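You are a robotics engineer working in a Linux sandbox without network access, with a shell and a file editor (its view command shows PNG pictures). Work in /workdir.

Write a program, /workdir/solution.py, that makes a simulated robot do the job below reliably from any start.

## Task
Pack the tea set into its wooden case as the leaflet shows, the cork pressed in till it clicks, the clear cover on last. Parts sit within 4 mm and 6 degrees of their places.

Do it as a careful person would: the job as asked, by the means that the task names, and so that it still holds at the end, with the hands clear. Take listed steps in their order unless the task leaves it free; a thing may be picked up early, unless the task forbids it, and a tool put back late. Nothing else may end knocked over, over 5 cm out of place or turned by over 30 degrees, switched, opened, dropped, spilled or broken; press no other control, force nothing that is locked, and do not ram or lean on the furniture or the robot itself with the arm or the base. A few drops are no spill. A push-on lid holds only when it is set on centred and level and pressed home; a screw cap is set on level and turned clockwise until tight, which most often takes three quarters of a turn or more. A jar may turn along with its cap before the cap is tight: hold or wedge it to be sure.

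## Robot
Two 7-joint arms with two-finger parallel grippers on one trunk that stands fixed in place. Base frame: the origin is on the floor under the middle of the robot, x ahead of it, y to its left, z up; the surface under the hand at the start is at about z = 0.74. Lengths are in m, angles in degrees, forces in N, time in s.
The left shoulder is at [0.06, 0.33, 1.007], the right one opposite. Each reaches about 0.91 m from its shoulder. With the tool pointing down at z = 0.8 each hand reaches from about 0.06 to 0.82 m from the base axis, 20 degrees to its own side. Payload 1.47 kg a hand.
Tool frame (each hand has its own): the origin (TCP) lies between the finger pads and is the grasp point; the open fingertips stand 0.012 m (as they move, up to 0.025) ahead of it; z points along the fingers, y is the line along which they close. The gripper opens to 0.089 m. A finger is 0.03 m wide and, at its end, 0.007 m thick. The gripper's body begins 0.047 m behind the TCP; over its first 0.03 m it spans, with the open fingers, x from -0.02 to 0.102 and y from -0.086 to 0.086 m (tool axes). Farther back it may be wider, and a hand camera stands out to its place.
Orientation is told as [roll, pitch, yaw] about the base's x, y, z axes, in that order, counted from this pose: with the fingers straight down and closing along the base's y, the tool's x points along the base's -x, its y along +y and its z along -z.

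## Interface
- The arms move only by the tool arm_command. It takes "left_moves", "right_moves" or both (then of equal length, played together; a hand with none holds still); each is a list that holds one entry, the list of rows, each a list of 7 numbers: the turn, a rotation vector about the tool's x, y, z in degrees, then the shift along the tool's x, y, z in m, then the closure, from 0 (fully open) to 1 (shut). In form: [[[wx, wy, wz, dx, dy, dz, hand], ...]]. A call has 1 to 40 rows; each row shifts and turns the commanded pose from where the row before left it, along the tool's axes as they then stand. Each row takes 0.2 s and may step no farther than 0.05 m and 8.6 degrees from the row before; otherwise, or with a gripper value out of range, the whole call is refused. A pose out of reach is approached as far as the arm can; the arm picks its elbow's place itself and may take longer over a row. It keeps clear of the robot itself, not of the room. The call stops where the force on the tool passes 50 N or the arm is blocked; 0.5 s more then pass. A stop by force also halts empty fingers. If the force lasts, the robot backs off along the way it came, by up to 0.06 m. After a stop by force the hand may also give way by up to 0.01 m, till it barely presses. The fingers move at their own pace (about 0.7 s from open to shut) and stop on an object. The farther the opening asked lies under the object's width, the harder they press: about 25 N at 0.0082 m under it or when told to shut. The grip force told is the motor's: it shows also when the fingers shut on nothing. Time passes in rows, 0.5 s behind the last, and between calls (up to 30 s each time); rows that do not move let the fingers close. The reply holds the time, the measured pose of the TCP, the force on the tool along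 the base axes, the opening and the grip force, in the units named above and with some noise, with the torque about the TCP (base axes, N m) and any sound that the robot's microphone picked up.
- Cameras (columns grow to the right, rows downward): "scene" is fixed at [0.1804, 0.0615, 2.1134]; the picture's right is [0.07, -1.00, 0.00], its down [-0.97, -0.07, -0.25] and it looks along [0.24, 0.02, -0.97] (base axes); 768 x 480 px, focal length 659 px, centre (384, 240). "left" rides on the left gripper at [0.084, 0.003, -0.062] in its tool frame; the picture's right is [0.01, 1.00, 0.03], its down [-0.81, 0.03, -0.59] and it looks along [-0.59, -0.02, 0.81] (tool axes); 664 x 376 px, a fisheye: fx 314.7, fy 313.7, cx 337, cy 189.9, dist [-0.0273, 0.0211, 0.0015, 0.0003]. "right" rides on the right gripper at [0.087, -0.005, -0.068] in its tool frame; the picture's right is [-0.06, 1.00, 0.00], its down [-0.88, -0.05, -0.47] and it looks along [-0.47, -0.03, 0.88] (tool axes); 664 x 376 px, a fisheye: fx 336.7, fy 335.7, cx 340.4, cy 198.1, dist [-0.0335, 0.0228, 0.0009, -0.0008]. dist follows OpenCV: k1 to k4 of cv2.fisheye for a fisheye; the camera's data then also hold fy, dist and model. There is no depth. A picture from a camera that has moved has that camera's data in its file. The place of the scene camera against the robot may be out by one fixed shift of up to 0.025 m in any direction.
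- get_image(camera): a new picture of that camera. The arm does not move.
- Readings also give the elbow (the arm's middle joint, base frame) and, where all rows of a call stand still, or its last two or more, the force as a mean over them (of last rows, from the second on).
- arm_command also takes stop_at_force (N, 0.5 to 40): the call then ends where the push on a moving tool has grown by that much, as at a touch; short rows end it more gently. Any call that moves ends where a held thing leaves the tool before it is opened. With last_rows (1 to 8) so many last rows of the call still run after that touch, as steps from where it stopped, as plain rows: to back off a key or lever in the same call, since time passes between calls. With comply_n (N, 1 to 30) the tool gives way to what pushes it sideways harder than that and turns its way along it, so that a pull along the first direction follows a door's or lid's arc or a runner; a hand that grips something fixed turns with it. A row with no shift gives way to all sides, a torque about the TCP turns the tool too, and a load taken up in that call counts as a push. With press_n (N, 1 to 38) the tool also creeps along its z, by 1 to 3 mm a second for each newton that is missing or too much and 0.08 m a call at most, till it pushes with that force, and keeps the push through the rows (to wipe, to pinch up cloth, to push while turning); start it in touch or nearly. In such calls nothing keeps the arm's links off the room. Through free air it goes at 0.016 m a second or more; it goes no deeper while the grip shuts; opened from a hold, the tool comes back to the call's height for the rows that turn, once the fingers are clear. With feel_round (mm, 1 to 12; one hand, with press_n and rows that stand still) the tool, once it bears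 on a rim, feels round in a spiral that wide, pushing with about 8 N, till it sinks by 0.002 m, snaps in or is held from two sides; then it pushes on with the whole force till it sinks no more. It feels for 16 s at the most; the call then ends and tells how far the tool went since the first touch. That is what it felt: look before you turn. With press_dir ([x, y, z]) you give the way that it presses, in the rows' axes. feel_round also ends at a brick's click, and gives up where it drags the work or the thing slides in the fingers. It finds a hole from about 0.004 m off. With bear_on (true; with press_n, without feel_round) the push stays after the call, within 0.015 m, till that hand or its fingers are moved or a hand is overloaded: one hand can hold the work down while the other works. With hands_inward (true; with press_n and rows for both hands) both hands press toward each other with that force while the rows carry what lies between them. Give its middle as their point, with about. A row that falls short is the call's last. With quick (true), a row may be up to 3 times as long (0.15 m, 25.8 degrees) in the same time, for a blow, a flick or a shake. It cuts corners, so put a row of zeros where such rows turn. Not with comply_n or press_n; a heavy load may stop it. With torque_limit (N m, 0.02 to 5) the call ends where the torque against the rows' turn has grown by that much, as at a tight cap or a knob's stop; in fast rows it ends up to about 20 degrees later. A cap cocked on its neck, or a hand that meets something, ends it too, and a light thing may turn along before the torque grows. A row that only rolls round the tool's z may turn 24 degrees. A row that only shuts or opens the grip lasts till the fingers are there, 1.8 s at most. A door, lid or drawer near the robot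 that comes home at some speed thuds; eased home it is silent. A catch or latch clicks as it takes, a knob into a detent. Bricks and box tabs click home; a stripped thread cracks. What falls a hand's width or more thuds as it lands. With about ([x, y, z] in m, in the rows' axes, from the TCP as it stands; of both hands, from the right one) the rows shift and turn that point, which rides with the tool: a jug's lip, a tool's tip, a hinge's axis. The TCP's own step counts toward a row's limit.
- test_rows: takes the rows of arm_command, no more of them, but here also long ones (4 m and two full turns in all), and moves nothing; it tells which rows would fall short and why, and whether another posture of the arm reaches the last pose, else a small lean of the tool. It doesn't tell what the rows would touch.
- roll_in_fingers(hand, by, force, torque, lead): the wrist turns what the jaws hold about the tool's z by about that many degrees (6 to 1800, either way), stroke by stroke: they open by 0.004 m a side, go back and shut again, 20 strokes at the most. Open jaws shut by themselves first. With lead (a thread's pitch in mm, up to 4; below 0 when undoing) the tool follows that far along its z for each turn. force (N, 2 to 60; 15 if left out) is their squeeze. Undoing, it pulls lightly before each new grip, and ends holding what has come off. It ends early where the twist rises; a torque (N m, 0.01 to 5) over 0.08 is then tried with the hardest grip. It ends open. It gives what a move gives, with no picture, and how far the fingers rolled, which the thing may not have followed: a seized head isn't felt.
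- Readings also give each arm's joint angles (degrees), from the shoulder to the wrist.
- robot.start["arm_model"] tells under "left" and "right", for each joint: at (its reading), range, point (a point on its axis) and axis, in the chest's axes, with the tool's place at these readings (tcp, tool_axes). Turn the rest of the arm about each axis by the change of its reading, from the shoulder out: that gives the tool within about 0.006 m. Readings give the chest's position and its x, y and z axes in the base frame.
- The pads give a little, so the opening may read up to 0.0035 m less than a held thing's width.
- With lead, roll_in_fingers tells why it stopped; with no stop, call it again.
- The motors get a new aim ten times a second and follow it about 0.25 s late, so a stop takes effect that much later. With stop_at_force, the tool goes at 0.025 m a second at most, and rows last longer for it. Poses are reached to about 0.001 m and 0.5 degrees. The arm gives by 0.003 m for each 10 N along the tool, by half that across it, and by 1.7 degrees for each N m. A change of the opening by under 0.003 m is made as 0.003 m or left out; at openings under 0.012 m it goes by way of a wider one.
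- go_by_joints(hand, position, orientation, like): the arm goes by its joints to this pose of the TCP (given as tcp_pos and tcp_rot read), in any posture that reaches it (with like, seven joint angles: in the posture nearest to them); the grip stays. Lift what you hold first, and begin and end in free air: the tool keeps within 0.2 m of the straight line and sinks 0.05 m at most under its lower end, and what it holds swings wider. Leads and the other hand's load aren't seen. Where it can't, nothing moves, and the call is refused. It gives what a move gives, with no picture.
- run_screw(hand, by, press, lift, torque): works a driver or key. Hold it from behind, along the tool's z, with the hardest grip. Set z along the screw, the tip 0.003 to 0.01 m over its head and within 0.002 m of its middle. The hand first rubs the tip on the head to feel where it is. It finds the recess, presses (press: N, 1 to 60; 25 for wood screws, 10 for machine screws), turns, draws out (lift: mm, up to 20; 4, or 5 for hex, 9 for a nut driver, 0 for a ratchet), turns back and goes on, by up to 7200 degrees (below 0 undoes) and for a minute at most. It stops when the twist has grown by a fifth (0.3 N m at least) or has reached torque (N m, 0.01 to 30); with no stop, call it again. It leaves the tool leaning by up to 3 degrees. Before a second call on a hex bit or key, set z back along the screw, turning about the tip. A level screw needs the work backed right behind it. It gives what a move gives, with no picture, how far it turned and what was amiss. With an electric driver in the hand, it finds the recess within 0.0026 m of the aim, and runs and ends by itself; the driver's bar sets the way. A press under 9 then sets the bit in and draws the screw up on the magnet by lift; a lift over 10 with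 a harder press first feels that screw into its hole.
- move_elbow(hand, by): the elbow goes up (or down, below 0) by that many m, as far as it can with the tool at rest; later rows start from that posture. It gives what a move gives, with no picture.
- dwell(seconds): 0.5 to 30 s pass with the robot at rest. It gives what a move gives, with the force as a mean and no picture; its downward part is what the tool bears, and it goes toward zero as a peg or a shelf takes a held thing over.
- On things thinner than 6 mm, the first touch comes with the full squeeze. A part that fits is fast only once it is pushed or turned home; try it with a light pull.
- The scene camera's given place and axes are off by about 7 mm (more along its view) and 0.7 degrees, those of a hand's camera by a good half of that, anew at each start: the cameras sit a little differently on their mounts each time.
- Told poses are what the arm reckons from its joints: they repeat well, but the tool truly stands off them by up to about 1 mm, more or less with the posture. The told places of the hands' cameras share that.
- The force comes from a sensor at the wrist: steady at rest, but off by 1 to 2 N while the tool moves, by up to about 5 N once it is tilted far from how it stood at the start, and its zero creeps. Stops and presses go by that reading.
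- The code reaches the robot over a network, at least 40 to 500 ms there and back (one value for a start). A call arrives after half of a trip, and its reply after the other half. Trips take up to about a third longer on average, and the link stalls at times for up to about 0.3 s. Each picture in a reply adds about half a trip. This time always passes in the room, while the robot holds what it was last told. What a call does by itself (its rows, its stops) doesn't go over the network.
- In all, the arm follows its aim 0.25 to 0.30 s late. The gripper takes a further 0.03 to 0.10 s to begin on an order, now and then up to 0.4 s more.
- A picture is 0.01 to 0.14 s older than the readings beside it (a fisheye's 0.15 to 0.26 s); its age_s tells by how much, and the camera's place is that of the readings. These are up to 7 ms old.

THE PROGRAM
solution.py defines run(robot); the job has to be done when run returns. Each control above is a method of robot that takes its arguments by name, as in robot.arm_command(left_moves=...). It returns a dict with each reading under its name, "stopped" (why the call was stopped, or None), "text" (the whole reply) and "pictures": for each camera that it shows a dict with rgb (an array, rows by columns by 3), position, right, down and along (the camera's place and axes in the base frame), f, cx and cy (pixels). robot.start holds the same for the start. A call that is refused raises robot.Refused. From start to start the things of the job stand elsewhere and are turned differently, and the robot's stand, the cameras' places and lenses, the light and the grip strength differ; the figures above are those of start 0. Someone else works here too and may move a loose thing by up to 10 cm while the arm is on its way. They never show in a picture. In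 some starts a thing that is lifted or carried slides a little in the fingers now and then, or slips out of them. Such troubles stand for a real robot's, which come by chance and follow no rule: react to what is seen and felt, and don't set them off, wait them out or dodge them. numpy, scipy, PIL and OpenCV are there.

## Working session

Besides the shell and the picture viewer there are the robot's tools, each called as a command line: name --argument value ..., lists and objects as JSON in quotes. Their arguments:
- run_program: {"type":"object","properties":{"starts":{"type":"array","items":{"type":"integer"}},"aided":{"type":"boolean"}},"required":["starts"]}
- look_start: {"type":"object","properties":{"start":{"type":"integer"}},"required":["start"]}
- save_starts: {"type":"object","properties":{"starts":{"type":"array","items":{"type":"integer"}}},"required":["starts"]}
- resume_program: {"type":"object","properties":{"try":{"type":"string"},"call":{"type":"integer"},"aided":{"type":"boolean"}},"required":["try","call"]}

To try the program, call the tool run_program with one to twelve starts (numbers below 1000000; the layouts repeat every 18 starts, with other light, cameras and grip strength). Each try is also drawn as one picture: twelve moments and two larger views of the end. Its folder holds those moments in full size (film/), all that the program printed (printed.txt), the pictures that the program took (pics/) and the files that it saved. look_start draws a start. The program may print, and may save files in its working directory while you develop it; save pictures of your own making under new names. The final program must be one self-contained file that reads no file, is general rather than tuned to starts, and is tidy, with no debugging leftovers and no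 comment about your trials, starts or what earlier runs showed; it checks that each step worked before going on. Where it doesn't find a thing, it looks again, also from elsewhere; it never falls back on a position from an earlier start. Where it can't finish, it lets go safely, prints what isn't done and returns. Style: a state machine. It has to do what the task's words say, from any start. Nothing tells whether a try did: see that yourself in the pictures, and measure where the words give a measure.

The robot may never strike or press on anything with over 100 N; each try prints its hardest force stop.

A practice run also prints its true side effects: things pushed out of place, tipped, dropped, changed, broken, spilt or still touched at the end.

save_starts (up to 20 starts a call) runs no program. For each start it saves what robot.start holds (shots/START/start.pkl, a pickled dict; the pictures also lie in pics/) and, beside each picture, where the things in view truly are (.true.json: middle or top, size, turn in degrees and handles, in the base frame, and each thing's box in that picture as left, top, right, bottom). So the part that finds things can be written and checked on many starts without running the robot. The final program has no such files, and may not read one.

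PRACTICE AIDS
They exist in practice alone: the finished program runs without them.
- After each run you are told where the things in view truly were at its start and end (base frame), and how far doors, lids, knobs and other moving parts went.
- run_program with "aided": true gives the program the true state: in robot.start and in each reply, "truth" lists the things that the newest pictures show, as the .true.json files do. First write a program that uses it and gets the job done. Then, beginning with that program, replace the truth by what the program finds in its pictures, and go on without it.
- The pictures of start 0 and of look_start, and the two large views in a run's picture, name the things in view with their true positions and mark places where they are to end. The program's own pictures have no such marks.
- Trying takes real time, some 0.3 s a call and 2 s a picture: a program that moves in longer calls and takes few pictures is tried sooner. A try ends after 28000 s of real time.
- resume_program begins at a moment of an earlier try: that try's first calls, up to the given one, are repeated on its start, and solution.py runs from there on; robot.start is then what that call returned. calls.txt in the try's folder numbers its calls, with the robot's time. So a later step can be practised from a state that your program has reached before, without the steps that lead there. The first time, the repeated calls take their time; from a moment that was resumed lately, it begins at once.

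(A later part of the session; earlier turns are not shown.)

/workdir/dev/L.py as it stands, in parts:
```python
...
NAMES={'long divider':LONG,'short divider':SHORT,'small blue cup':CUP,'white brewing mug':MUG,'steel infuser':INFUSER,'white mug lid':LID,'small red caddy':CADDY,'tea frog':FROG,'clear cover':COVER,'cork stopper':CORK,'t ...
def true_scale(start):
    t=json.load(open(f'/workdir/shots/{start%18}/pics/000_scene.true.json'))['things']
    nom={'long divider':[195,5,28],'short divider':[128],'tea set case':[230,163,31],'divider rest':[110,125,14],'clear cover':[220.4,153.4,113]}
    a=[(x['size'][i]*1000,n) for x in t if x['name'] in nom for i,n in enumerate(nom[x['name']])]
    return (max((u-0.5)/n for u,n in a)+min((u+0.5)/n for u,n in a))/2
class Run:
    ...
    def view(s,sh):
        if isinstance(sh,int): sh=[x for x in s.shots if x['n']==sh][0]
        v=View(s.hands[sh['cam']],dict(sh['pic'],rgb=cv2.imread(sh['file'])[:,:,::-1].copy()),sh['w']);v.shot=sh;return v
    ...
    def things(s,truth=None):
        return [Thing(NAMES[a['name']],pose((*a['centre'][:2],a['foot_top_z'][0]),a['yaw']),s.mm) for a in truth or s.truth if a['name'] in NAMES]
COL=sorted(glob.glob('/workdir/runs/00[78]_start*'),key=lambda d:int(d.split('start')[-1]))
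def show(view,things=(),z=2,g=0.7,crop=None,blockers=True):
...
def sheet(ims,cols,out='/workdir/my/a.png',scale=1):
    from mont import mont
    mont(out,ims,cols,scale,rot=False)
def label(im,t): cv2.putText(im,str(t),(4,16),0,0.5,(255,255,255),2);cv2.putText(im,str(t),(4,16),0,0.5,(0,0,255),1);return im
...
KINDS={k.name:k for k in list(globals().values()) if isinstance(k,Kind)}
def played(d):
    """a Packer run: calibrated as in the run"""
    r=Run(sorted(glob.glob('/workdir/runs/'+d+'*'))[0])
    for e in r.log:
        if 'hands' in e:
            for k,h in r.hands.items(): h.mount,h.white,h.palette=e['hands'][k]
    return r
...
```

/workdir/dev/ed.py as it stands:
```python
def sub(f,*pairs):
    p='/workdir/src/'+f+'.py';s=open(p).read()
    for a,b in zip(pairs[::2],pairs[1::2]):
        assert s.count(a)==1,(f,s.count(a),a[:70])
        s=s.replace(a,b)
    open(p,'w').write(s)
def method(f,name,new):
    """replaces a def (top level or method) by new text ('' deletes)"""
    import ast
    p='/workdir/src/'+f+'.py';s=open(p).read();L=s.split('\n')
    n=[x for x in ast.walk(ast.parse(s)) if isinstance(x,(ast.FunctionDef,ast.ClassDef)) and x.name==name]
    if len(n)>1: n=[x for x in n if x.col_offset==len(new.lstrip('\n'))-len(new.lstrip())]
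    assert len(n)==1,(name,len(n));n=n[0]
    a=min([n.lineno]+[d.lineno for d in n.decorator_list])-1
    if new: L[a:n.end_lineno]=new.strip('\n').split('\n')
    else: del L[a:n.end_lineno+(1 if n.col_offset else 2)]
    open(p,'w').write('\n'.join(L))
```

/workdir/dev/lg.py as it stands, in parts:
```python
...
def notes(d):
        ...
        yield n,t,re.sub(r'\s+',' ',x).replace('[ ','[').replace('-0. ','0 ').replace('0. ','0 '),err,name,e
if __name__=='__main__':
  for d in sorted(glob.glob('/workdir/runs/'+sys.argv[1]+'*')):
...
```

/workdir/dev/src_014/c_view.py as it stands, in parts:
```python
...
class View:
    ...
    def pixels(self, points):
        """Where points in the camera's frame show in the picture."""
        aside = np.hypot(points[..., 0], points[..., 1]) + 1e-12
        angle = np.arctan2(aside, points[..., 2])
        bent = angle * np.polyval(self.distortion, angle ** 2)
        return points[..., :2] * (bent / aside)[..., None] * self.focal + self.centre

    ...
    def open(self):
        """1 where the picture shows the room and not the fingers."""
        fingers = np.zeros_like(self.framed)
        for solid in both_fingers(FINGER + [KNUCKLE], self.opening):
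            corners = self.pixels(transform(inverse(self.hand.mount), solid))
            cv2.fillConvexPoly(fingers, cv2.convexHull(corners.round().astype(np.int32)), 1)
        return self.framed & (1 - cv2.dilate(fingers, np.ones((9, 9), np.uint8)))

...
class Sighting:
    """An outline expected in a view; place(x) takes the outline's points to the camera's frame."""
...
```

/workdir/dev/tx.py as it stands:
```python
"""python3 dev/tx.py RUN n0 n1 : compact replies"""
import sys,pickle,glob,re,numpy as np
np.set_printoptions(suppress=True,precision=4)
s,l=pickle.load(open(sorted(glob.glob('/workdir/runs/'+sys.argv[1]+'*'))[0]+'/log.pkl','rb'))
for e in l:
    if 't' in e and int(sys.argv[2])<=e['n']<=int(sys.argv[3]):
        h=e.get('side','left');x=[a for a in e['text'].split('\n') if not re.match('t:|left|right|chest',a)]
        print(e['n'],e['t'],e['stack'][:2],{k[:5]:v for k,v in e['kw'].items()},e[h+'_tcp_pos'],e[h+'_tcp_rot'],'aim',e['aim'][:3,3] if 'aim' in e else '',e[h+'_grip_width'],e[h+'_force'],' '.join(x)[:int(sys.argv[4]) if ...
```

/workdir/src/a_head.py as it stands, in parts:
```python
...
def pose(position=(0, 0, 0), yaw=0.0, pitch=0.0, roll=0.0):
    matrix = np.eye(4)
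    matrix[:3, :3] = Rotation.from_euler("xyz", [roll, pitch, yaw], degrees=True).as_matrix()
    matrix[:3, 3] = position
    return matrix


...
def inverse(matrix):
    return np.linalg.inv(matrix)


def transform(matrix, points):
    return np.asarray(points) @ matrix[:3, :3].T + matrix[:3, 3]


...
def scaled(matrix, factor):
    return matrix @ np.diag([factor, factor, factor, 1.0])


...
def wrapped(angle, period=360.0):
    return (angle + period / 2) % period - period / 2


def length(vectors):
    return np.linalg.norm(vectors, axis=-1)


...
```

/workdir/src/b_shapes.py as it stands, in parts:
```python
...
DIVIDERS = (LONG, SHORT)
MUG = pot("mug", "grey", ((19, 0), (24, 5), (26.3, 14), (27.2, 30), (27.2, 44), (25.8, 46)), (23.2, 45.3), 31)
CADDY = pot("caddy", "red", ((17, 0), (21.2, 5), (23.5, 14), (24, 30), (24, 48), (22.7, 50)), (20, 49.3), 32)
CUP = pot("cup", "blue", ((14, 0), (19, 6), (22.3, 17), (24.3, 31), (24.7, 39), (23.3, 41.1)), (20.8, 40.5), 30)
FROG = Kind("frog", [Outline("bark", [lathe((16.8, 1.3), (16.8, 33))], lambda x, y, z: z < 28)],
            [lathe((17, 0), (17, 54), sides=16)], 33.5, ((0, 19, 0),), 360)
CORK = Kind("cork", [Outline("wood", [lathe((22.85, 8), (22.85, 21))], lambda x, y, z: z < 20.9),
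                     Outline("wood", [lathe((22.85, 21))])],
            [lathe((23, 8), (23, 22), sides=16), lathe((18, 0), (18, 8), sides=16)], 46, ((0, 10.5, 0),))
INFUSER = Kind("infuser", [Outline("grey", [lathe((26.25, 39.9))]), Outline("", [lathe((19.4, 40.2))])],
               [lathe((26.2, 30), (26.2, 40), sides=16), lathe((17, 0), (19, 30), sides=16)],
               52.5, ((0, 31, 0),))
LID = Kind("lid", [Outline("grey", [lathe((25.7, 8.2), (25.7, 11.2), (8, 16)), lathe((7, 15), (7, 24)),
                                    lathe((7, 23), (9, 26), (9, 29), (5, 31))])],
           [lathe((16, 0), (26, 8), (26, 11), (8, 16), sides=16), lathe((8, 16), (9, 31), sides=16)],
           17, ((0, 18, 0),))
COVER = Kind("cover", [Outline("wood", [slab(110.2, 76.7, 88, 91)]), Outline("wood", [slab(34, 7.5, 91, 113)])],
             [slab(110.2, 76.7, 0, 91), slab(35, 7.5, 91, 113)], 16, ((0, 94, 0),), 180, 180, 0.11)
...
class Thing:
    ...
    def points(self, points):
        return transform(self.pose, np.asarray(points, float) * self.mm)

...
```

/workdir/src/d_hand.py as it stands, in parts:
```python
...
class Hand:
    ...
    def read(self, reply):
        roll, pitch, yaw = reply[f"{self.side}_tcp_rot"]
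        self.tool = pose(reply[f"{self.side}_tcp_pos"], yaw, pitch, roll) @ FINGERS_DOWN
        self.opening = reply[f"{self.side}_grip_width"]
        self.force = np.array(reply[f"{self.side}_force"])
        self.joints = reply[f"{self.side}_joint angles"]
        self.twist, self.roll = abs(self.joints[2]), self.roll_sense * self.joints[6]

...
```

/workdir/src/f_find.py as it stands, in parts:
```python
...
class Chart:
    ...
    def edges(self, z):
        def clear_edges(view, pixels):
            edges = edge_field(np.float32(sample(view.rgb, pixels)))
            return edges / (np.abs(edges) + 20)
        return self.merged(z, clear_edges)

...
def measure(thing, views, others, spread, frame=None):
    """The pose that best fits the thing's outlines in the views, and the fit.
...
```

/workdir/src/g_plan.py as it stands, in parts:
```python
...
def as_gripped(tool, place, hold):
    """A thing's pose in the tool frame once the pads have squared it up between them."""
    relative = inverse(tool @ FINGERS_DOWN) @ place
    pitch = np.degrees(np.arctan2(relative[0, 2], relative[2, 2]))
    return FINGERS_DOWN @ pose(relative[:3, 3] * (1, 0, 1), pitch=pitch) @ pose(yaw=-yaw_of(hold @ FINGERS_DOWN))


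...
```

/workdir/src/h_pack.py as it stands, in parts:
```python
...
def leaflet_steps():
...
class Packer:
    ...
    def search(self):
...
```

View /workdir/runs/016_start24/film.png

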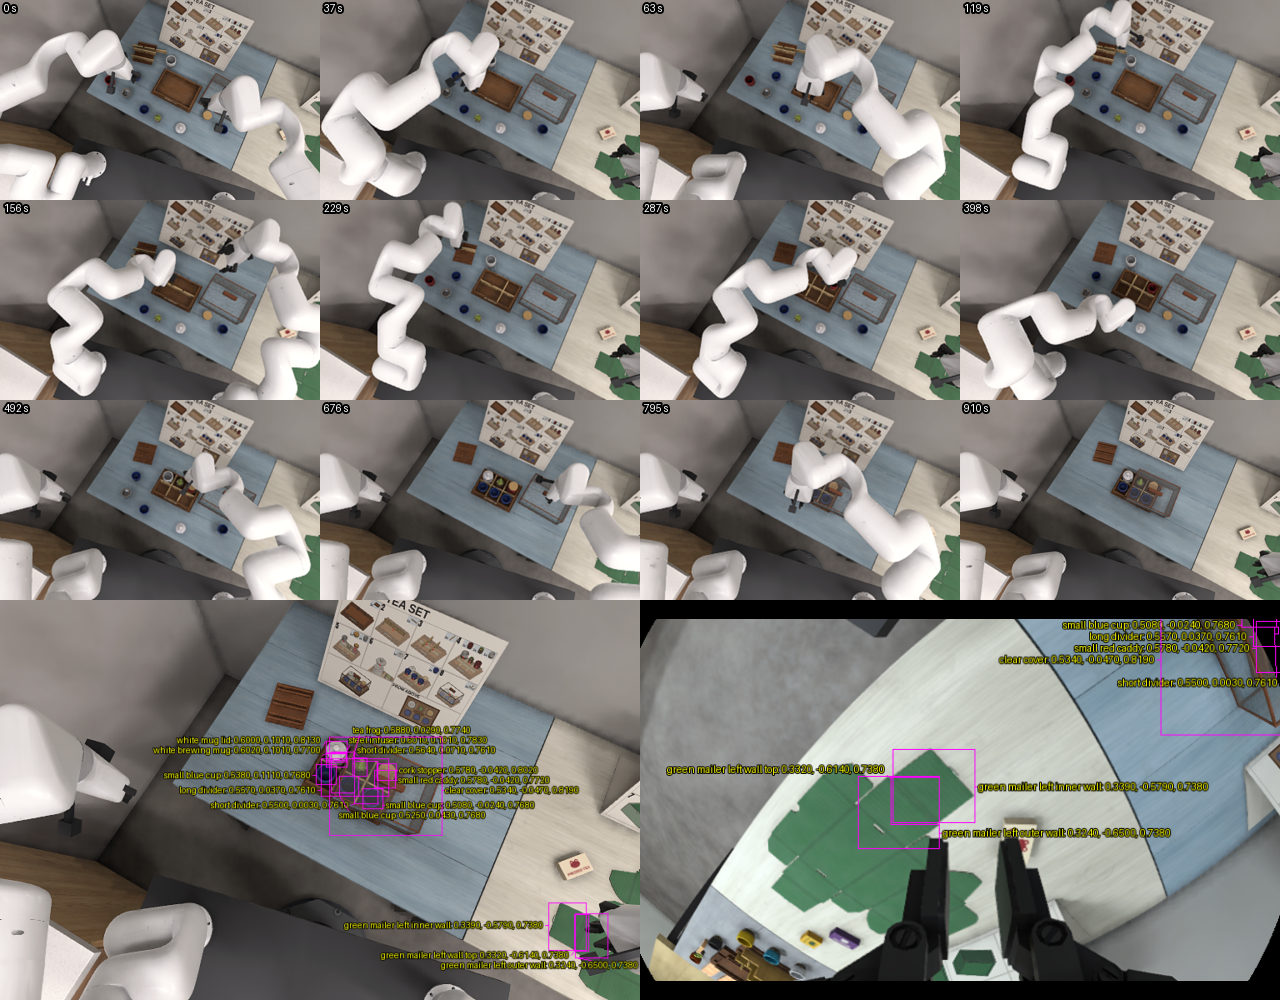

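```bash
cd /workdir/dev; cat > snd.py <<'E'
import sys,pickle,glob,re
for d in sorted(glob.glob('/workdir/runs/'+sys.argv[1]+'*/log.pkl')):
    s,l=pickle.load(open(d,'rb'));print(d[14:26])
    for e in l:
        if 'n' in e and e['call']!='get_image':
            x=[a for a in e['text'].split('\n') if not re.match('t:|left_|right_|chest|stopped in row.*as much|(left|right) joints allow',a)]
            if x and e['call']!='go_by_joints': print('  ',e['n'],e['stack'][0],' '.join(x)[:int(sys.argv[2]) if len(sys.argv)>2 else 150])
E
python3 snd.py 016; python3 tx.py 016_start24 380 386 20; python3 tx.py 016_start22 52 55 20;  python3 tx.py 016_start3 205 212 20; python3 lg.py 016_start3 '' 200 215
```

```text
016_start19/
016_start22/
   54 pick stopped in row 4 (left hand): the held thing left the tool; the commanded pose is now the measured one
   148 pick stopped in row 4 (left hand): the held thing left the tool; the commanded pose is now the measured one
   229 press heard: snap
016_start23/
016_start24/
   384 carry stopped in row 9 (right hand): the held thing left the tool; the commanded pose is now the measured one
016_start25/
   198 press heard: snap
016_start3/l
380 674.1 ['locate', 'go'] {'right': 2} [0.5658, -0.2257, 0.8825] [-0.3, 0.2, -104.8] aim [ 0.5653 -0.2258  0.8825] 0.0289 [-0.3, 0.0, 0.0] 
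381 675.8 ['pick', 'feel'] {'right': 5, 'stop_': 6} [0.5658, -0.2259, 0.8604] [-0.3, 0.2, -104.8] aim [ 0.5653 -0.2258  0.8598] 0.0289 [0.0, 0.1, -0.2] 
382 677.2 ['pick', 'set_opening'] {'right': 2} [0.5658, -0.2259, 0.8608] [0.0, -0.2, -104.7] aim [ 0.5654 -0.2258  0.8599] 0.0165 [-0.4, 0.1, 0.4] 
383 678.9 ['pick', 'go'] {'right': 5} [0.5656, -0.2254, 0.8905] [0.0, -0.2, -104.8] aim [ 0.5655 -0.2258  0.8901] 0.0165 [0.0, -0.1, -4.6] 
384 681.3 ['carry', 'move_over'] {'right': 12} [0.565, -0.0032, 0.9682] [-0.1, -0.4, -101.9] aim [0.5559 0.037  0.9796] 0.0 [-0.5, 0.5, -0.1] stopped in row 9 (ri
385 683.1 ['recover', 'set_opening'] {'right': 2} [0.5649, -0.0032, 0.9683] [-0.1, -0.2, -102.0] aim [ 0.565  -0.0032  0.9682] 0.0289 [-0.2, 0.0, -0.2] 
386 684.8 ['recover', 'go'] {'right': 5} [0.5651, -0.0035, 1.028] [-0.1, -0.2, -102.0] aim [ 0.565  -0.0032  1.0282] 0.0289 [0.0, 0.0, -0.2] 
52 126.3 ['pick', 'feel'] {'left_': 5, 'stop_': 6} [0.3968, 0.5556, 0.7888] [-0.2, -0.1, -62.0] aim [0.3964 0.5557 0.7888] 0.0131 [0.1, 0.3, 0.1] 
53 127.9 ['pick', 'set_opening'] {'left_': 2} [0.397, 0.5559, 0.7892] [0.0, 0.1, -61.8] aim [0.3965 0.5557 0.7888] 0.0053 [-0.1, 0.4, 0.3] 
54 129.6 ['pick', 'go'] {'left_': 4} [0.3965, 0.5555, 0.8193] [0.0, 0.1, -61.8] aim [0.3966 0.5557 0.8189] 0.0 [0.2, 0.1, 0.0] stopped in row 4 (le
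55 131.2 ['recover', 'set_opening'] {'left_': 2} [0.3966, 0.5556, 0.8194] [0.0, 0.1, -61.8] aim [0.3965 0.5555 0.8193] 0.0129 [0.2, 0.0, 0.0] 
205 351.7 ['aim', 'go'] {'left_': 2} [0.5023, 0.0364, 0.843] [0.0, 0.4, -124.3] aim [0.5028 0.0361 0.8427] 0.0468 [0.7, 0.0, -0.2] 
206 352.5 ['lower', 'feel'] {'left_': 1, 'stop_': 4} [0.5027, 0.0362, 0.8409] [0.0, 0.4, -124.3] aim [0.5027 0.0362 0.8406] 0.0468 [0.4, 0.2, 0.3] 
207 355.1 ['lower', 'feel'] {'left_': 10, 'stop_': 4} [0.5032, 0.0362, 0.8313] [0.0, 0.4, -124.3] aim [0.5027 0.0362 0.8316] 0.0468 [0.8, 0.3, 0.0] 
208 356.9 ['lower', 'feel'] {'left_': 8, 'stop_': 4} [0.5033, 0.0362, 0.83] [0.0, 0.4, -124.3] aim [0.5028 0.0362 0.8253] 0.0468 [0.7, 0.3, 1.0] stopped in row 6 (le
209 359.9 ['press', 'play'] {'left_': 12, 'press': 25} [0.505, 0.0345, 0.8256] [0.2, 0.6, -124.3] aim [0.5033 0.0362 0.83  ] 0.0465 [-4.7, 4.4, 25.2] 
210 362.9 ['press', 'play'] {'left_': 12, 'press': 38} [0.5066, 0.0334, 0.8252] [0.1, 0.6, -124.3] aim [0.505  0.0345 0.8256] 0.0465 [-7.3, 5.9, 37.5] 
211 365.0 ['release', 'set_opening'] {'left_': 2} [0.506, 0.0334, 0.8257] [0.1, 0.6, -124.3] aim [0.5053 0.0343 0.8255] 0.0537 [0.4, 0.2, 0.0] 
212 366.8 ['release', 'go'] {'left_': 6} [0.5033, 0.0366, 0.8627] [0.1, 0.1, -124.3] aim [0.5055 0.0341 0.8856] 0.0537 [0.2, -0.2, 0.3] 
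== 016_start3
202 target case [0.4 -0.6 0.1 0 0 0 ] 0.99 145  ERR 0.2 0.0 1.0 -0.4 0.0 0.0
202 target caddy [-0.2 -0.2 0.1] 0.72 53  ERR 0.5 -0.6 0.6 0.0 0.0 0.0
202 held [-0.7 0 -0.3 0 -0.6 0 ] 0.84 88  ERR -0.5 -0.5 1.7 0.0 0.5 1.0
204 target case [-0.4 0.2 -0.1 0 0 0.1] 0.97 121  ERR -0.1 0.2 1.0 -0.3 0.0 0.0
204 target caddy [-0.4 -0.4 0 ] 0.57 39  ERR 0.1 -0.3 0.6 0.0 0.0 0.0
204 held [0.3 0 -0.3 0 0.2 0 ] 0.91 94  ERR -0.5 0.2 2.3 0.0 0.2 1.0
208 lower True [0.3 0.4 -0.7 0 0.1 0 ] [0.7 0.3 1. ]  
209 press -3.7 [-4.7 4.4 25.2] False  
210 press -4.1 [-7.3 5.9 37.5] False  
214 target case [0.5 0.7 -0.1 0 0 0 ] 0.99 153  ERR 0.5 -0.1 1.0 -0.3 0.0 0.0
214 check [0.1 0.2 0.3 0 0 0 ] 0.9 103  ERR 0.3 0.4 1.5 0.0 0.0 0.0
214 plan infuser 2.0  
```

```bash
cd /workdir; cp solution.py dev/sol_016.py; cat > solution.py <<'E'
import numpy as np, re
def run(robot):
    def m(rows, tag='', **k):
        r = robot.arm_command(left_moves=[rows], **k)
        x=[a for a in r['text'].split('\n') if not re.match('t:|left_|right_|chest|(left|right) joints allow',a)]
        print(tag, r['t'], r['left_tcp_pos'], r['left_tcp_rot'], r['left_force'], r['left_moment'], ' '.join(x)[:90]); return r
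    z = lambda d, c, n=1: [[0,0,0,0,0,d,c]]*n
    m(z(0,0.4,2)); m(z(-0.01,0.4,3)+z(0,1,4)); m(z(0.002,1,14),'touch',stop_at_force=4)
    for f in (10,20,30,38): m(z(0,1,8),'comply %d'%f,press_n=f,comply_n=2)
    m(z(0,1,2),'still'); m(z(-0.01,1,3),'up'); m(z(0.002,1,20),'touch',stop_at_force=4)
    m(z(0,1,12),'plain',press_n=38)
    m(z(0,1,2),'still'); m(z(-0.01,1,3),'up')
    m(z(-0.02,1,3),'up'); robot.get_image(camera='left')
E
```

```text
(no output)
```

resume_program --try "016_start3" --call 208 --aided true

```text
start 3: the program ran to its end; ended at 383 s after 15 calls; force stops 0; side effects: none; picture: runs/017_start3/film.png
truly, at the start (base frame, m): long divider middle [0.62, 0.364, 0.762], turned -76.0 degrees; short divider middle [0.553, 0.357, 0.762], turned 96.0 degrees; short divider middle [0.582, 0.356, 0.762], turned 98.0 degrees; small blue cup middle [0.627, 0.157, 0.763], turned -97.0 degrees; small blue cup middle [0.433, 0.332, 0.763], turned 150.0 degrees; small blue cup middle [0.284, -0.053, 0.763], turned 43.0 degrees; white brewing mug middle [0.312, -0.15, 0.765], turned -109.0 degrees; steel infuser middle [0.26, -0.207, 0.762], turned 38.0 degrees; white mug lid middle [0.371, -0.066, 0.757], turned -21.0 degrees; small red caddy middle [0.439, 0.473, 0.767], turned -116.0 degrees; tea frog middle [0.335, 0.197, 0.769], turned 3.0 degrees; clear cover middle [0.528, -0.192, 0.799], turned -115.0 degrees; cork stopper middle [0.324, 0.033, 0.752], turned -164.0 degrees; tea set case middle [0.474, 0.1, 0.757], turned -95.0 degrees; divider rest middle [0.599, 0.361, 0.748], turned -84.0 degrees; leaflet middle [0.8, 0.037, 0.874], turned -95.0 degrees
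truly, at the end (base frame, m): long divider middle [0.475, 0.102, 0.765], turned -94.0 degrees; short divider middle [0.473, 0.068, 0.765], turned -4.0 degrees; short divider middle [0.478, 0.136, 0.765], turned -4.0 degrees; small blue cup middle [0.627, 0.157, 0.763], turned -97.0 degrees; small blue cup middle [0.433, 0.332, 0.763], turned 150.0 degrees; small blue cup middle [0.284, -0.053, 0.763], turned 43.0 degrees; white brewing mug middle [0.514, 0.172, 0.774], turned -68.0 degrees; steel infuser middle [0.26, -0.207, 0.762], turned 38.0 degrees; white mug lid middle [0.371, -0.066, 0.757], turned -21.0 degrees; small red caddy middle [0.505, 0.035, 0.776], turned -166.0 degrees; tea frog middle [0.51, 0.1, 0.778], turned -86.0 degrees; clear cover middle [0.528, -0.192, 0.799], turned -115.0 degrees; cork stopper middle [0.505, 0.035, 0.805], turned -137.0 degrees; tea set case middle [0.475, 0.102, 0.757], turned -94.0 degrees; green mailer left inner wall middle [0.334, -0.536, 0.743], turned to -0.0 degrees (shut 90.0, open 0.0); leaflet middle [0.8, 0.037, 0.874], turned -95.0 degrees
truly, parts that move: green mailer left inner wall turns from 90 (shut) to 0 (open) degrees: -0 at the start, -0 to -0 on the way, -0 at the end; green mailer left wall top turns from 90 (shut) to 0 (open) degrees: -0 at the start, -0 to -0 on the way, -0 at the end; green mailer left outer wall turns from 90 (shut) to 0 (open) degrees: -0 at the start, -0 to -0 on the way, -0 at the end
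 358.1 [0.5034, 0.0361, 0.8301] [0.0, 0.4, -124.3] [0.6, 0.2, 0.4] [-0.04, 0.1, 0.0] 
 360.9 [0.5027, 0.0362, 0.8594] [0.0, 0.4, -124.3] [0.4, 0.0, 0.1] [0.0, 0.07, -0.01] 
touch 363.6 [0.5029, 0.036, 0.8426] [0.0, 0.4, -124.3] [0.1, 0.2, 0.2] [-0.02, 0.05, -0.01] stopped in row 11 (left hand): the force on the tool changed by as much as was asked; the 
comply 10 365.9 [0.5039, 0.0357, 0.8423] [0.0, 0.0, -124.4] [-1.2, 0.8, 9.1] [0.0, 0.1, 0.0] 
comply 20 368.1 [0.5035, 0.0359, 0.8412] [0.6, 0.1, -124.4] [-0.9, 0.6, 19.1] [0.01, 0.15, -0.01] heard: snap
comply 30 370.3 [0.5036, 0.0358, 0.8411] [0.7, 0.1, -124.4] [-1.6, 1.3, 31.0] [0.03, 0.19, 0.0] 
comply 38 372.5 [0.5035, 0.0358, 0.841] [1.2, 0.2, -124.4] [-0.7, 0.9, 38.3] [-0.01, 0.16, -0.01] 
still 373.5 [0.5035, 0.0358, 0.841] [1.2, 0.2, -124.4] [-0.4, 1.0, 38.3] [-0.04, 0.18, -0.01] 
up 374.7 [0.4949, 0.0417, 0.8435] [-0.8, 0.0, -124.4] [0.7, -0.1, 0.1] [0.01, 0.11, -0.01] 
touch 376.2 [0.4951, 0.0415, 0.8414] [-0.9, 0.0, -124.4] [0.3, 0.1, 0.3] [-0.02, 0.06, -0.02] stopped in row 4 (left hand): the force on the tool changed by as much as was asked; the c
plain 379.2 [0.4984, 0.039, 0.8411] [0.0, 0.1, -124.4] [-9.8, 8.2, 38.6] [0.07, 0.41, -0.02] 
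still 380.2 [0.4986, 0.0388, 0.8411] [0.1, 0.1, -124.4] [-8.6, 6.8, 37.6] [0.1, 0.36, -0.01] 
up 381.4 [0.4949, 0.0426, 0.8478] [-1.0, -0.1, -124.4] [0.7, 0.2, 0.0] [-0.03, 0.11, 0.0] 
up 382.6 [0.4962, 0.0411, 0.9085] [-0.9, -0.1, -124.4] [0.7, 0.4, 0.4] [-0.08, 0.11, 0.0]
```

```bash
cd /workdir/dev; cat > st.py <<'E'
"""python3 dev/st.py RUNGLOB : statistics of the notes by kind"""
from lg import *
from collections import defaultdict
S=defaultdict(list)
for d in sorted(sum((glob.glob('/workdir/runs/'+a+'*') for a in sys.argv[1].split(',')),[])):
    if not os.path.exists(d+'/log.pkl'): continue
    c=np.zeros(6)
    for n,t,x,err,name,e in notes(d):
        w=x.split()
        if w[:2]==['target','case'] and err is not None: c=err*(1,1,1,0,0,0)
        if w[0] in ('held','check','target') and '[' in x: S[w[0]+(' '+w[1] if w[0]=='target' else ''),name].append(np.r_[float(w[-2]),float(w[-1]),(err-c*(w[1]!='case') if err is not None else np.full(6,np.nan))])
        if w[0]=='locate': S[w[0],name].append(np.r_[float(w[1]),float(w[2]),(err if err is not None else np.full(6,np.nan))])
        if w[:2]==['lower','True']: S['touch',name].append(-float(re.findall(r'-?[\d.]+',x)[2]))
for k,v in sorted(S.items()):
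    if len(sys.argv)>2 and not re.search(sys.argv[2],' '.join(k)): continue
    v=np.array(v)
    if k[0]=='touch': print(*k,np.sort(v).round(1).tolist() if len(v)<14 else np.percentile(v,(0,10,50,90,100)).round(1));continue
    print('%-26s n%3d sup %.2f/%.2f cnt %3d'%(' '.join(k),len(v),v[:,0].min(),np.median(v[:,0]),v[:,1].min()),'xy rms %.1f max %.1f'%(np.sqrt(np.nanmean(length(v[:,2:4])**2)),np.nanmax(length(v[:,2:4]))),'z %.1f %.1f %.1f'%tuple(np.nanpercentile(v[:,4],(0,50,100))),'tilt err %.1f true %.0f'%(np.nanmax(abs(v[:,6]-v[:,7])),np.nanmax(v[:,7])))
E
python3 st.py 016 2>/dev/null
cat > fin.py <<'E'
"""python3 dev/fin.py RUNGLOB : last true poses against the seats (aided runs)"""
from L import *
for d in sorted(glob.glob('/workdir/runs/'+sys.argv[1]+'*')):
    if not os.path.exists(d+'/log.pkl'): continue
    s,log=pickle.load(open(d+'/log.pkl','rb'));mm=true_scale(int(d.split('start')[-1]));T={}
    for e in log:
        new={}
        for a in e.get('truth') or []: new.setdefault(a['name'],[]).append(a)
        for k,v in new.items():
            if len(v)>=len(T.get(k,[])): T[k]=v
    c=T['tea set case'][0];C=pose((*c['centre'][:2],c['foot_top_z'][0]),c['yaw']);o=[]
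    for st in leaflet_steps():
        E=[(transform(inverse(C),a['centre'])*1000-(np.array(st.seat)+(0,0,st.kind.height/2))*mm,a) for k,v in T.items() if NAMES.get(k) is st.kind for a in v]
        e,a=min(E,key=lambda x:length(x[0]))
        o.append('%s %.0f,%.0f,%.0f'%(st.kind.name[:3],*e)+('/t%d'%a['tilt'] if a['tilt']>1 else '')+('/y%d'%wrapped(a['yaw']-c['yaw']) if st.kind is FROG else '')+('!!' if length(e[:2])>3.3 else ''))
    print(d.split('start')[-1],' '.join(o).replace('-0','0'))
E
python3 fin.py 016; python3 -c "
import json;t=json.load(open('/workdir/shots/3/pics/000_scene.true.json'));print(t.keys(),[a for a in t['things'] if 'frog' in a['name']],{k:str(v)[:600] for k,v in t.items() if k!='things'})"
```

```text
check caddy                n  6 sup 0.72/0.76 cnt  78 xy rms 0.7 max 1.3 z -0.7 -0.5 -0.3 tilt err 0.0 true 0
check cork                 n  6 sup 0.80/0.92 cnt  92 xy rms 0.8 max 1.5 z -0.3 0.6 1.6 tilt err 0.0 true 0
check cover                n  5 sup 0.92/0.95 cnt 218 xy rms 0.7 max 0.8 z -1.0 -0.8 -0.1 tilt err 0.0 true 0
check cup                  n 18 sup 0.84/0.91 cnt  81 xy rms 0.6 max 1.1 z -1.5 -1.0 -0.4 tilt err 0.0 true 0
check frog                 n  7 sup 0.46/0.69 cnt  16 xy rms 1.2 max 1.9 z -0.6 -0.4 -0.1 tilt err 0.0 true 0
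check infuser              n  6 sup 0.95/0.98 cnt 108 xy rms 0.6 max 1.1 z -1.5 -0.7 -0.5 tilt err 0.0 true 0
check lid                  n  6 sup 0.82/0.92 cnt  64 xy rms 0.7 max 1.3 z -1.9 -1.3 -0.9 tilt err 0.0 true 0
check long divider         n  6 sup 0.95/0.95 cnt 211 xy rms 0.6 max 0.9 z -0.8 -0.8 -0.5 tilt err 0.0 true 0
check mug                  n  6 sup 0.77/0.87 cnt  92 xy rms 0.6 max 0.9 z -0.9 -0.5 -0.4 tilt err 0.0 true 0
check short divider        n 12 sup 0.90/0.99 cnt 217 xy rms 0.7 max 1.1 z -0.8 -0.8 -0.5 tilt err 0.0 true 0
held caddy                 n 12 sup 0.69/0.82 cnt  76 xy rms 3.6 max 5.1 z -0.8 1.8 2.7 tilt err 2.4 true 2
held cork                  n 12 sup 0.84/0.93 cnt  88 xy rms 1.0 max 1.5 z 0.0 0.7 1.4 tilt err 1.1 true 1
held cover                 n  5 sup 0.84/0.96 cnt 147 xy rms 1.1 max 1.5 z -0.2 0.6 0.9 tilt err 0.9 true 1
held cup                   n 36 sup 0.64/0.81 cnt  75 xy rms 1.3 max 2.9 z -3.1 -1.0 0.0 tilt err 3.9 true 4
held frog                  n 30 sup 0.79/0.93 cnt  30 xy rms 2.5 max 4.2 z -0.3 3.6 5.5 tilt err 2.8 true 3
held infuser               n 12 sup 0.98/1.00 cnt 107 xy rms 0.8 max 1.5 z -0.5 0.0 1.6 tilt err 0.9 true 2
held lid                   n 12 sup 0.89/0.96 cnt  60 xy rms 1.3 max 1.9 z -0.4 0.7 1.1 tilt err 1.6 true 2
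held long divider          n 28 sup 0.82/0.98 cnt  62 xy rms 0.7 max 1.2 z -1.4 -0.5 0.3 tilt err 0.9 true 6
held mug                   n 12 sup 0.76/0.81 cnt  96 xy rms 3.7 max 4.5 z 0.9 2.4 3.2 tilt err 2.9 true 3
held short divider         n 52 sup 0.71/0.96 cnt  53 xy rms 0.8 max 2.0 z -1.1 -0.5 0.4 tilt err 0.7 true 4
locate caddy               n 14 sup 0.66/0.79 cnt  82 xy rms 0.7 max 1.1 z -0.1 0.4 0.8 tilt err 0.0 true 0
locate cork                n 12 sup 0.89/0.95 cnt 102 xy rms 0.6 max 0.9 z 0.5 0.7 1.4 tilt err 0.0 true 0
locate cover               n 12 sup 0.92/0.95 cnt 218 xy rms 1.0 max 1.9 z 0.3 0.8 1.3 tilt err 0.0 true 0
locate cup                 n 37 sup 0.75/0.86 cnt  81 xy rms 0.7 max 1.3 z -0.6 -0.1 0.8 tilt err 0.0 true 0
locate frog                n 14 sup 0.76/0.95 cnt  32 xy rms 1.0 max 1.5 z -0.4 0.4 0.9 tilt err 0.0 true 0
locate infuser             n 12 sup 0.87/0.99 cnt 101 xy rms 0.9 max 1.6 z -0.2 0.2 1.2 tilt err 0.0 true 0
locate lid                 n 12 sup 0.86/0.95 cnt  69 xy rms 1.0 max 1.8 z 0.2 0.4 1.0 tilt err 0.0 true 0
locate long divider        n 14 sup 0.83/0.99 cnt  72 xy rms 0.8 max 1.5 z -0.2 0.3 1.2 tilt err 0.0 true 0
locate mug                 n 12 sup 0.74/0.81 cnt  93 xy rms 0.6 max 1.4 z -0.1 0.4 0.8 tilt err 0.0 true 0
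locate short divider       n 24 sup 0.83/0.99 cnt  88 xy rms 0.9 max 1.9 z -0.2 0.2 1.2 tilt err 0.0 true 0
target caddy cork          n 12 sup 0.49/0.68 cnt  39 xy rms 0.5 max 0.8 z -0.7 -0.5 -0.3 tilt err 0.0 true 0
target case caddy          n 18 sup 0.94/0.98 cnt 113 xy rms 1.3 max 1.9 z 0.2 0.4 1.0 tilt err 0.0 true 0
target case cork           n 18 sup 0.94/0.99 cnt  94 xy rms 0.8 max 1.4 z 0.2 0.4 1.0 tilt err 0.0 true 0
target case cover          n 10 sup 0.47/0.69 cnt  65 xy rms 0.7 max 1.0 z 0.2 0.4 1.0 tilt err 0.0 true 0
target case cup            n 54 sup 0.89/0.98 cnt  73 xy rms 0.7 max 1.2 z 0.2 0.4 1.0 tilt err 0.0 true 0
target case frog           n 34 sup 0.91/0.97 cnt 114 xy rms 1.3 max 2.2 z 0.2 0.5 1.0 tilt err 0.0 true 0
target case infuser        n 18 sup 0.95/0.98 cnt 133 xy rms 0.7 max 1.3 z 0.2 0.4 1.0 tilt err 0.0 true 0
target case lid            n 18 sup 0.94/0.99 cnt 129 xy rms 0.7 max 1.3 z 0.2 0.4 1.0 tilt err 0.0 true 0
target case long divider   n 20 sup 0.98/0.99 cnt 129 xy rms 0.8 max 1.6 z 0.2 0.4 1.0 tilt err 0.0 true 0
target case mug            n 18 sup 0.94/0.98 cnt 110 xy rms 0.8 max 1.5 z 0.2 0.4 1.0 tilt err 0.0 true 0
target case short divider  n 38 sup 0.91/0.96 cnt 220 xy rms 1.1 max 2.0 z 0.2 0.5 1.0 tilt err 0.0 true 0
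target infuser lid         n 12 sup 0.76/0.91 cnt  47 xy rms 1.0 max 1.5 z -1.5 -0.7 -0.5 tilt err 0.0 true 0
target mug infuser         n 12 sup 0.65/0.79 cnt  49 xy rms 0.5 max 0.8 z -0.9 -0.5 -0.4 tilt err 0.0 true 0
touch caddy [0.7, 1.7, 2.3, 2.6, 3.4, 3.6]
touch cork [0.1, 0.3, 0.7, 0.7, 0.8, 1.2]
touch cover [0.9, 1.0, 1.1, 1.3, 1.5]
touch cup [-0.9 -0.7 -0.4  0.1  0.9]
touch frog [0.8 1.6 4.4 5.2 5.5]
touch infuser [0.6, 0.8, 0.8, 1.1, 1.5, 1.8]
touch lid [1.7, 1.8, 1.8, 1.9, 2.3, 2.3]
touch long divider [-0.6, -0.1, 0.1, 0.1, 0.1, 0.2, 7.0]
touch mug [2.2, 3.3, 3.4, 3.5, 3.8, 3.8]
touch short divider [-0.7, -0.4, -0.2, -0.1, -0.1, -0.0, 0.2, 0.2, 0.2, 0.3, 0.3, 0.5]
19 lon 0,0,1 sho 0,0,1 sho 0,-1,1 cad -1,2,1 fro -1,0,1/y-57 mug -4,-2,1!! cor -1,3,0 inf -4,-2,2!! lid -5,-4,2!! cup -1,0,1 cup 0,0,1 cup 0,0,1 cov 0,1,1
22 lon 0,0,1 sho 0,1,1 sho 0,-1,1 cad 1,-1,0 fro -1,0,0/y-107 mug 3,-3,0!! cor 1,-1,-2 inf 1,-2,0 lid 0,0,1 cup 0,1,1 cup 0,0,1 cup 1,1,1 cov 1,1,1
23 lon 0,0,1 sho 1,-1,1 sho 0,1,1 cad -2,2,1 fro 2,1,1/y171 mug -3,2,1!! cor -2,3,0!! inf -4,2,2!! lid -5,2,2!! cup 2,0,2 cup -3,0,2 cup -1,2,2 cov 1,1,1
24 lon 0,0,1 sho 0,0,1 sho 0,0,1 cad 3,2,0!! fro 1,-3,0/y-177 mug -2,-4,0!! cor 3,2,-1!! inf -2,-5,0!! lid -2,-6,1!! cup 1,2,1 cup 0,0,1 cup 1,1,1 cov 87,-5,15/t10!!
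25 lon 1,0,1 sho 1,0,1 sho 1,0,1 cad -3,4,1!! fro -2,0,1/y-81 mug 2,-3,1!! cor -2,5,-1!! inf 3,-4,1!! lid 2,-4,1!! cup 0,1,1 cup 2,-1,1 cup 4,1,1!! cov 1,1,0
3 lon 0,0,1 sho 0,-1,1 sho 0,1,1 cad -5,-1,1!! fro 0,1,0/y8 mug -3,-1,1!! cor -5,-1,0!! inf -5,-1,1!! lid -6,0,1!! cup -1,0,1 cup 0,1,1 cup -1,2,1 cov -1,1,1
dict_keys(['time_s', 'things']) [{'name': 'tea frog', 'centre': [0.335, 0.197, 0.769], 'size': [0.035, 0.035, 0.056], 'yaw': 3.0, 'tilt': 0, 'foot_top_z': [0.741, 0.797], 'box': [356, 268, 372, 285]}] {'time_s': '0.0'}
```

```bash
cd /workdir/dev; cat > held.py <<'E'
from L import *
def held_views(prefix,kinds):
    """(run, view, part at its grasp-time pose in the tool, others, truth) for the first aim pictures"""
    for d in sorted(glob.glob('/workdir/runs/'+prefix+'*')):
        r=played(d.split('/')[-1]);n=0;last=None;h=None
        for e in r.log:
            if e['call']=='arm_command': last=e
            if e['call']=='note' and e['text'].startswith('grip'):
                T=[Thing(KINDS[a],p,mm) for a,p,mm in e['world']];p=T[e['part']];H=r.hands[last['side']];H.read(last);k=0
                h=as_gripped(H.tool,p.pose,inverse(p.pose)@H.tool)
            if e['call']=='get_image' and e['stack'][0]=='aim' and p.kind in kinds and k<2:
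                k+=1;v=r.view(e['n']);yield r,v,replace(p,pose=v.tool@h),[t for t in T if t is not p],e.get('truth')
if __name__=='__main__':
    ims=[label(show(v,[p],z=2,crop=(460,400)),'%d %d'%(r.n,v.shot['n'])) for r,v,p,o,t in list(held_views('016_start2[35]',(MUG,CADDY,FROG)))[::2]]
    sheet(ims,3)
E
python3 held.py
```

```text
(no output)
```

View /workdir/my/a.png

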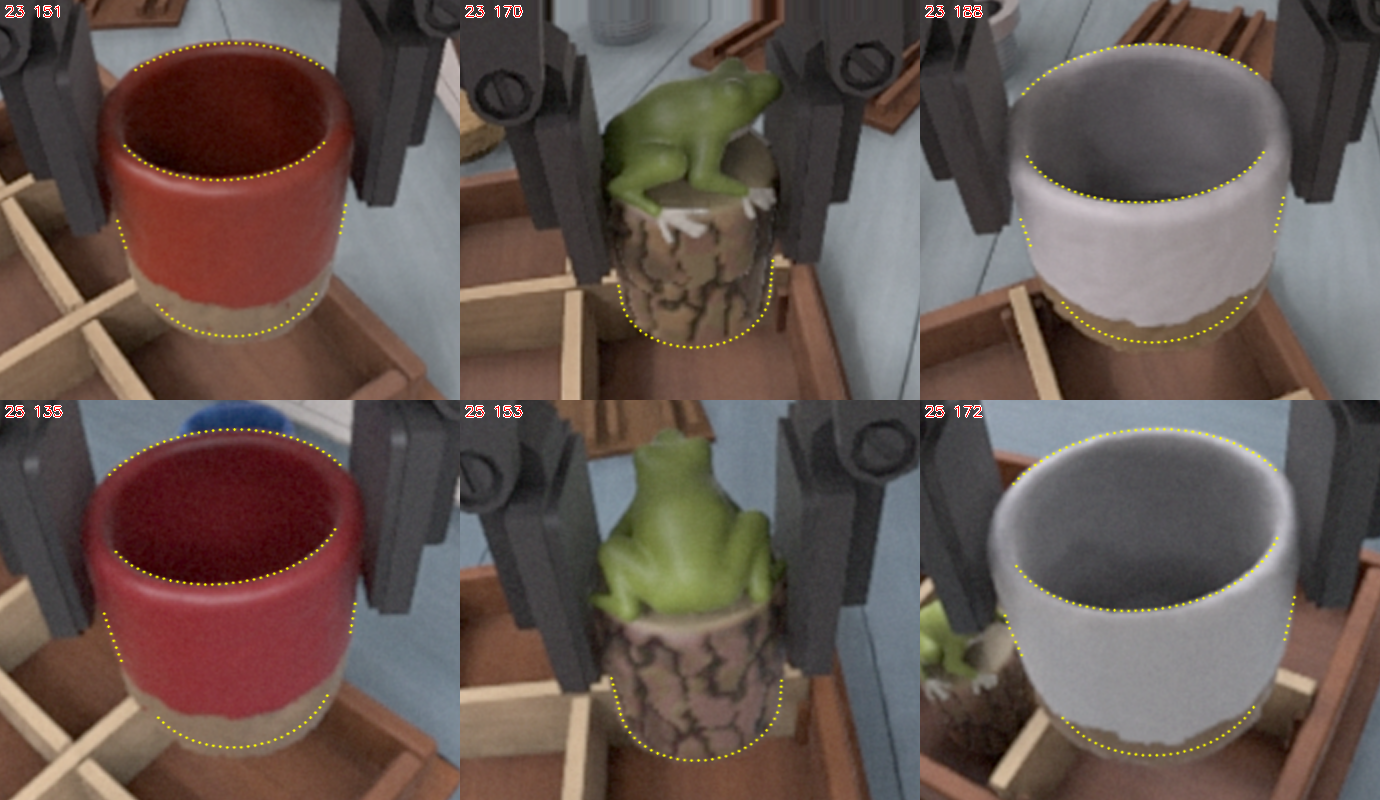

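```bash
cd /workdir/dev; python3 - <<'E'
from ed import *
sub('b_shapes','((19, 0), (24, 5), (26.3, 14), (27.2, 30)','((20.5, 0), (24.5, 2.5), (26.3, 7), (27, 14), (27.2, 30)',
'((17, 0), (21.2, 5), (23.5, 14), (24, 30)','((18, 0), (21.5, 2.5), (23.2, 7), (23.8, 14), (24, 30)')
E
cat > t18.py <<'E'
from held import *
from lg import truth_err
from collections import defaultdict
K=np.r_[[1000]*3,1,1,1];R=defaultdict(list);F=defaultdict(list)
for r,v,p,o,t in held_views(sys.argv[1],(MUG,CADDY,CUP,FROG,CORK,INFUSER,LID,COVER)):
    for i,ol in enumerate(p.kind.outlines):
        s=Sighting(v,ol,lambda x:inverse(v.camera)@scaled(p.pose,p.mm));P,f,n,w=s.edges(0,4)
        if not len(P): continue
        c=transform(s.place(0),P);d=((f-v.pixels(c))*n).sum(1)*length(c)/v.focal[0]/p.mm
        q=transform(inverse(v.tool),p.points(P))-transform(inverse(v.tool),p.position);a=np.abs(np.degrees(np.arctan2(q[:,1],q[:,0])))
        for k in range(6):
            m=(a//30==k)&(w>0.3)
            if m.sum()>2: R[p.kind.name,i,k].append((np.median(d[m]),P[m,2].mean()))
    place,f=measure(p,[v],[],(2,0.3,1,0.1,3,0.2),v.tool@pose((0,0,0.015)));F[p.kind.name].append(np.r_[(f.x*K)[[0,2,4]],f.support,(inverse(v.tool)@place-inverse(v.tool)@p.pose)[0,3]*1000])
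for name in F:
    print(name,'x z pitch sup footx: median',np.median(F[name],0).round(1),'mad',(1.5*np.median(abs(F[name]-np.median(F[name],0)),0)).round(1))
    for i in range(3):
        x=['a%d z%.0f %.1f±%.1f'%(k*30+15,np.mean(R[name,i,k],0)[1],np.median(R[name,i,k],0)[0],np.std(R[name,i,k],0)[0]) for k in range(6) if len(R[name,i,k])>3]
        if x: print('    ',i,' | '.join(x))
E
python3 t18.py 016
```

```text
caddy x z pitch sup footx: median [ 0.6 -0.4  0.3  0.9  0.7] mad [0.6 0.6 0.1 0.1 0.7]
     0 a75 z26 -0.1±0.4 | a105 z50 -0.1±0.2 | a135 z50 -0.1±0.6 | a165 z50 -0.0±0.4
     1 a15 z49 0.2±0.3 | a45 z49 0.1±0.2
     2 a15 z2 0.3±0.3 | a45 z3 0.7±0.5
frog x z pitch sup footx: median [ 0.1 -0.4  1.2  0.9  0.9] mad [0.5 0.5 1.5 0.1 1.1]
     0 a15 z1 -0.1±0.5 | a45 z1 0.3±0.4 | a75 z5 0.4±0.3
mug x z pitch sup footx: median [ 0.8 -0.6  0.3  0.9  1. ] mad [0.2 0.2 0.1 0.  0.1]
     0 a75 z26 0.3±0.2 | a105 z46 0.1±0.2 | a135 z46 0.0±0.2 | a165 z46 -0.0±0.2
     1 a15 z45 0.2±0.1 | a45 z45 0.1±0.2 | a75 z45 -0.3±0.3
     2 a15 z3 0.6±0.1 | a45 z3 0.5±0.2
cork x z pitch sup footx: median [ 0.3 -0.6 -0.3  0.9  0.2] mad [0.4 0.5 0.4 0.1 0.5]
     0 a15 z8 -0.0±0.3 | a45 z8 0.0±0.3 | a75 z8 0.0±0.1
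     1 a15 z21 -0.4±0.4 | a45 z21 -0.0±0.4 | a135 z21 0.3±0.4 | a165 z21 0.5±0.4
infuser x z pitch sup footx: median [ 0.   0.1 -0.2  1.  -0.2] mad [0.5 0.3 0.1 0.  0.5]
     0 a15 z40 -0.2±0.3 | a45 z40 0.0±0.5 | a135 z40 0.1±0.3 | a165 z40 0.2±0.3
     1 a15 z40 0.0±0.3 | a45 z40 -0.0±0.2 | a75 z40 0.1±0.2
lid x z pitch sup footx: median [ 0.1 -0.5  0.8  1.   0.6] mad [0.4 0.3 0.7 0.  0.3]
     0 a15 z8 -0.0±0.3 | a45 z8 -0.1±0.5 | a75 z10 0.3±0.1 | a105 z11 0.2±0.5 | a165 z29 -0.1±0.4
cup x z pitch sup footx: median [-0.7  0.6 -0.6  0.8 -1.2] mad [0.6 0.4 0.4 0.1 1. ]
     0 a45 z26 0.3±0.3 | a75 z28 0.1±0.2 | a105 z41 0.2±0.3 | a135 z41 0.0±0.3 | a165 z41 -0.1±0.3
     1 a15 z40 0.1±0.3 | a45 z40 -0.1±0.2 | a75 z40 -0.5±0.4
     2 a15 z6 -0.9±0.4 | a45 z6 -0.6±0.4
cover x z pitch sup footx: median [-0.2 -0.1 -0.   1.  -0. ] mad [0.1 1.2 0.2 0.  0.3]
     0 a45 z91 0.3±0.4 | a75 z91 0.2±0.4 | a105 z91 0.0±0.4
     1 a15 z102 -0.0±0.1
```

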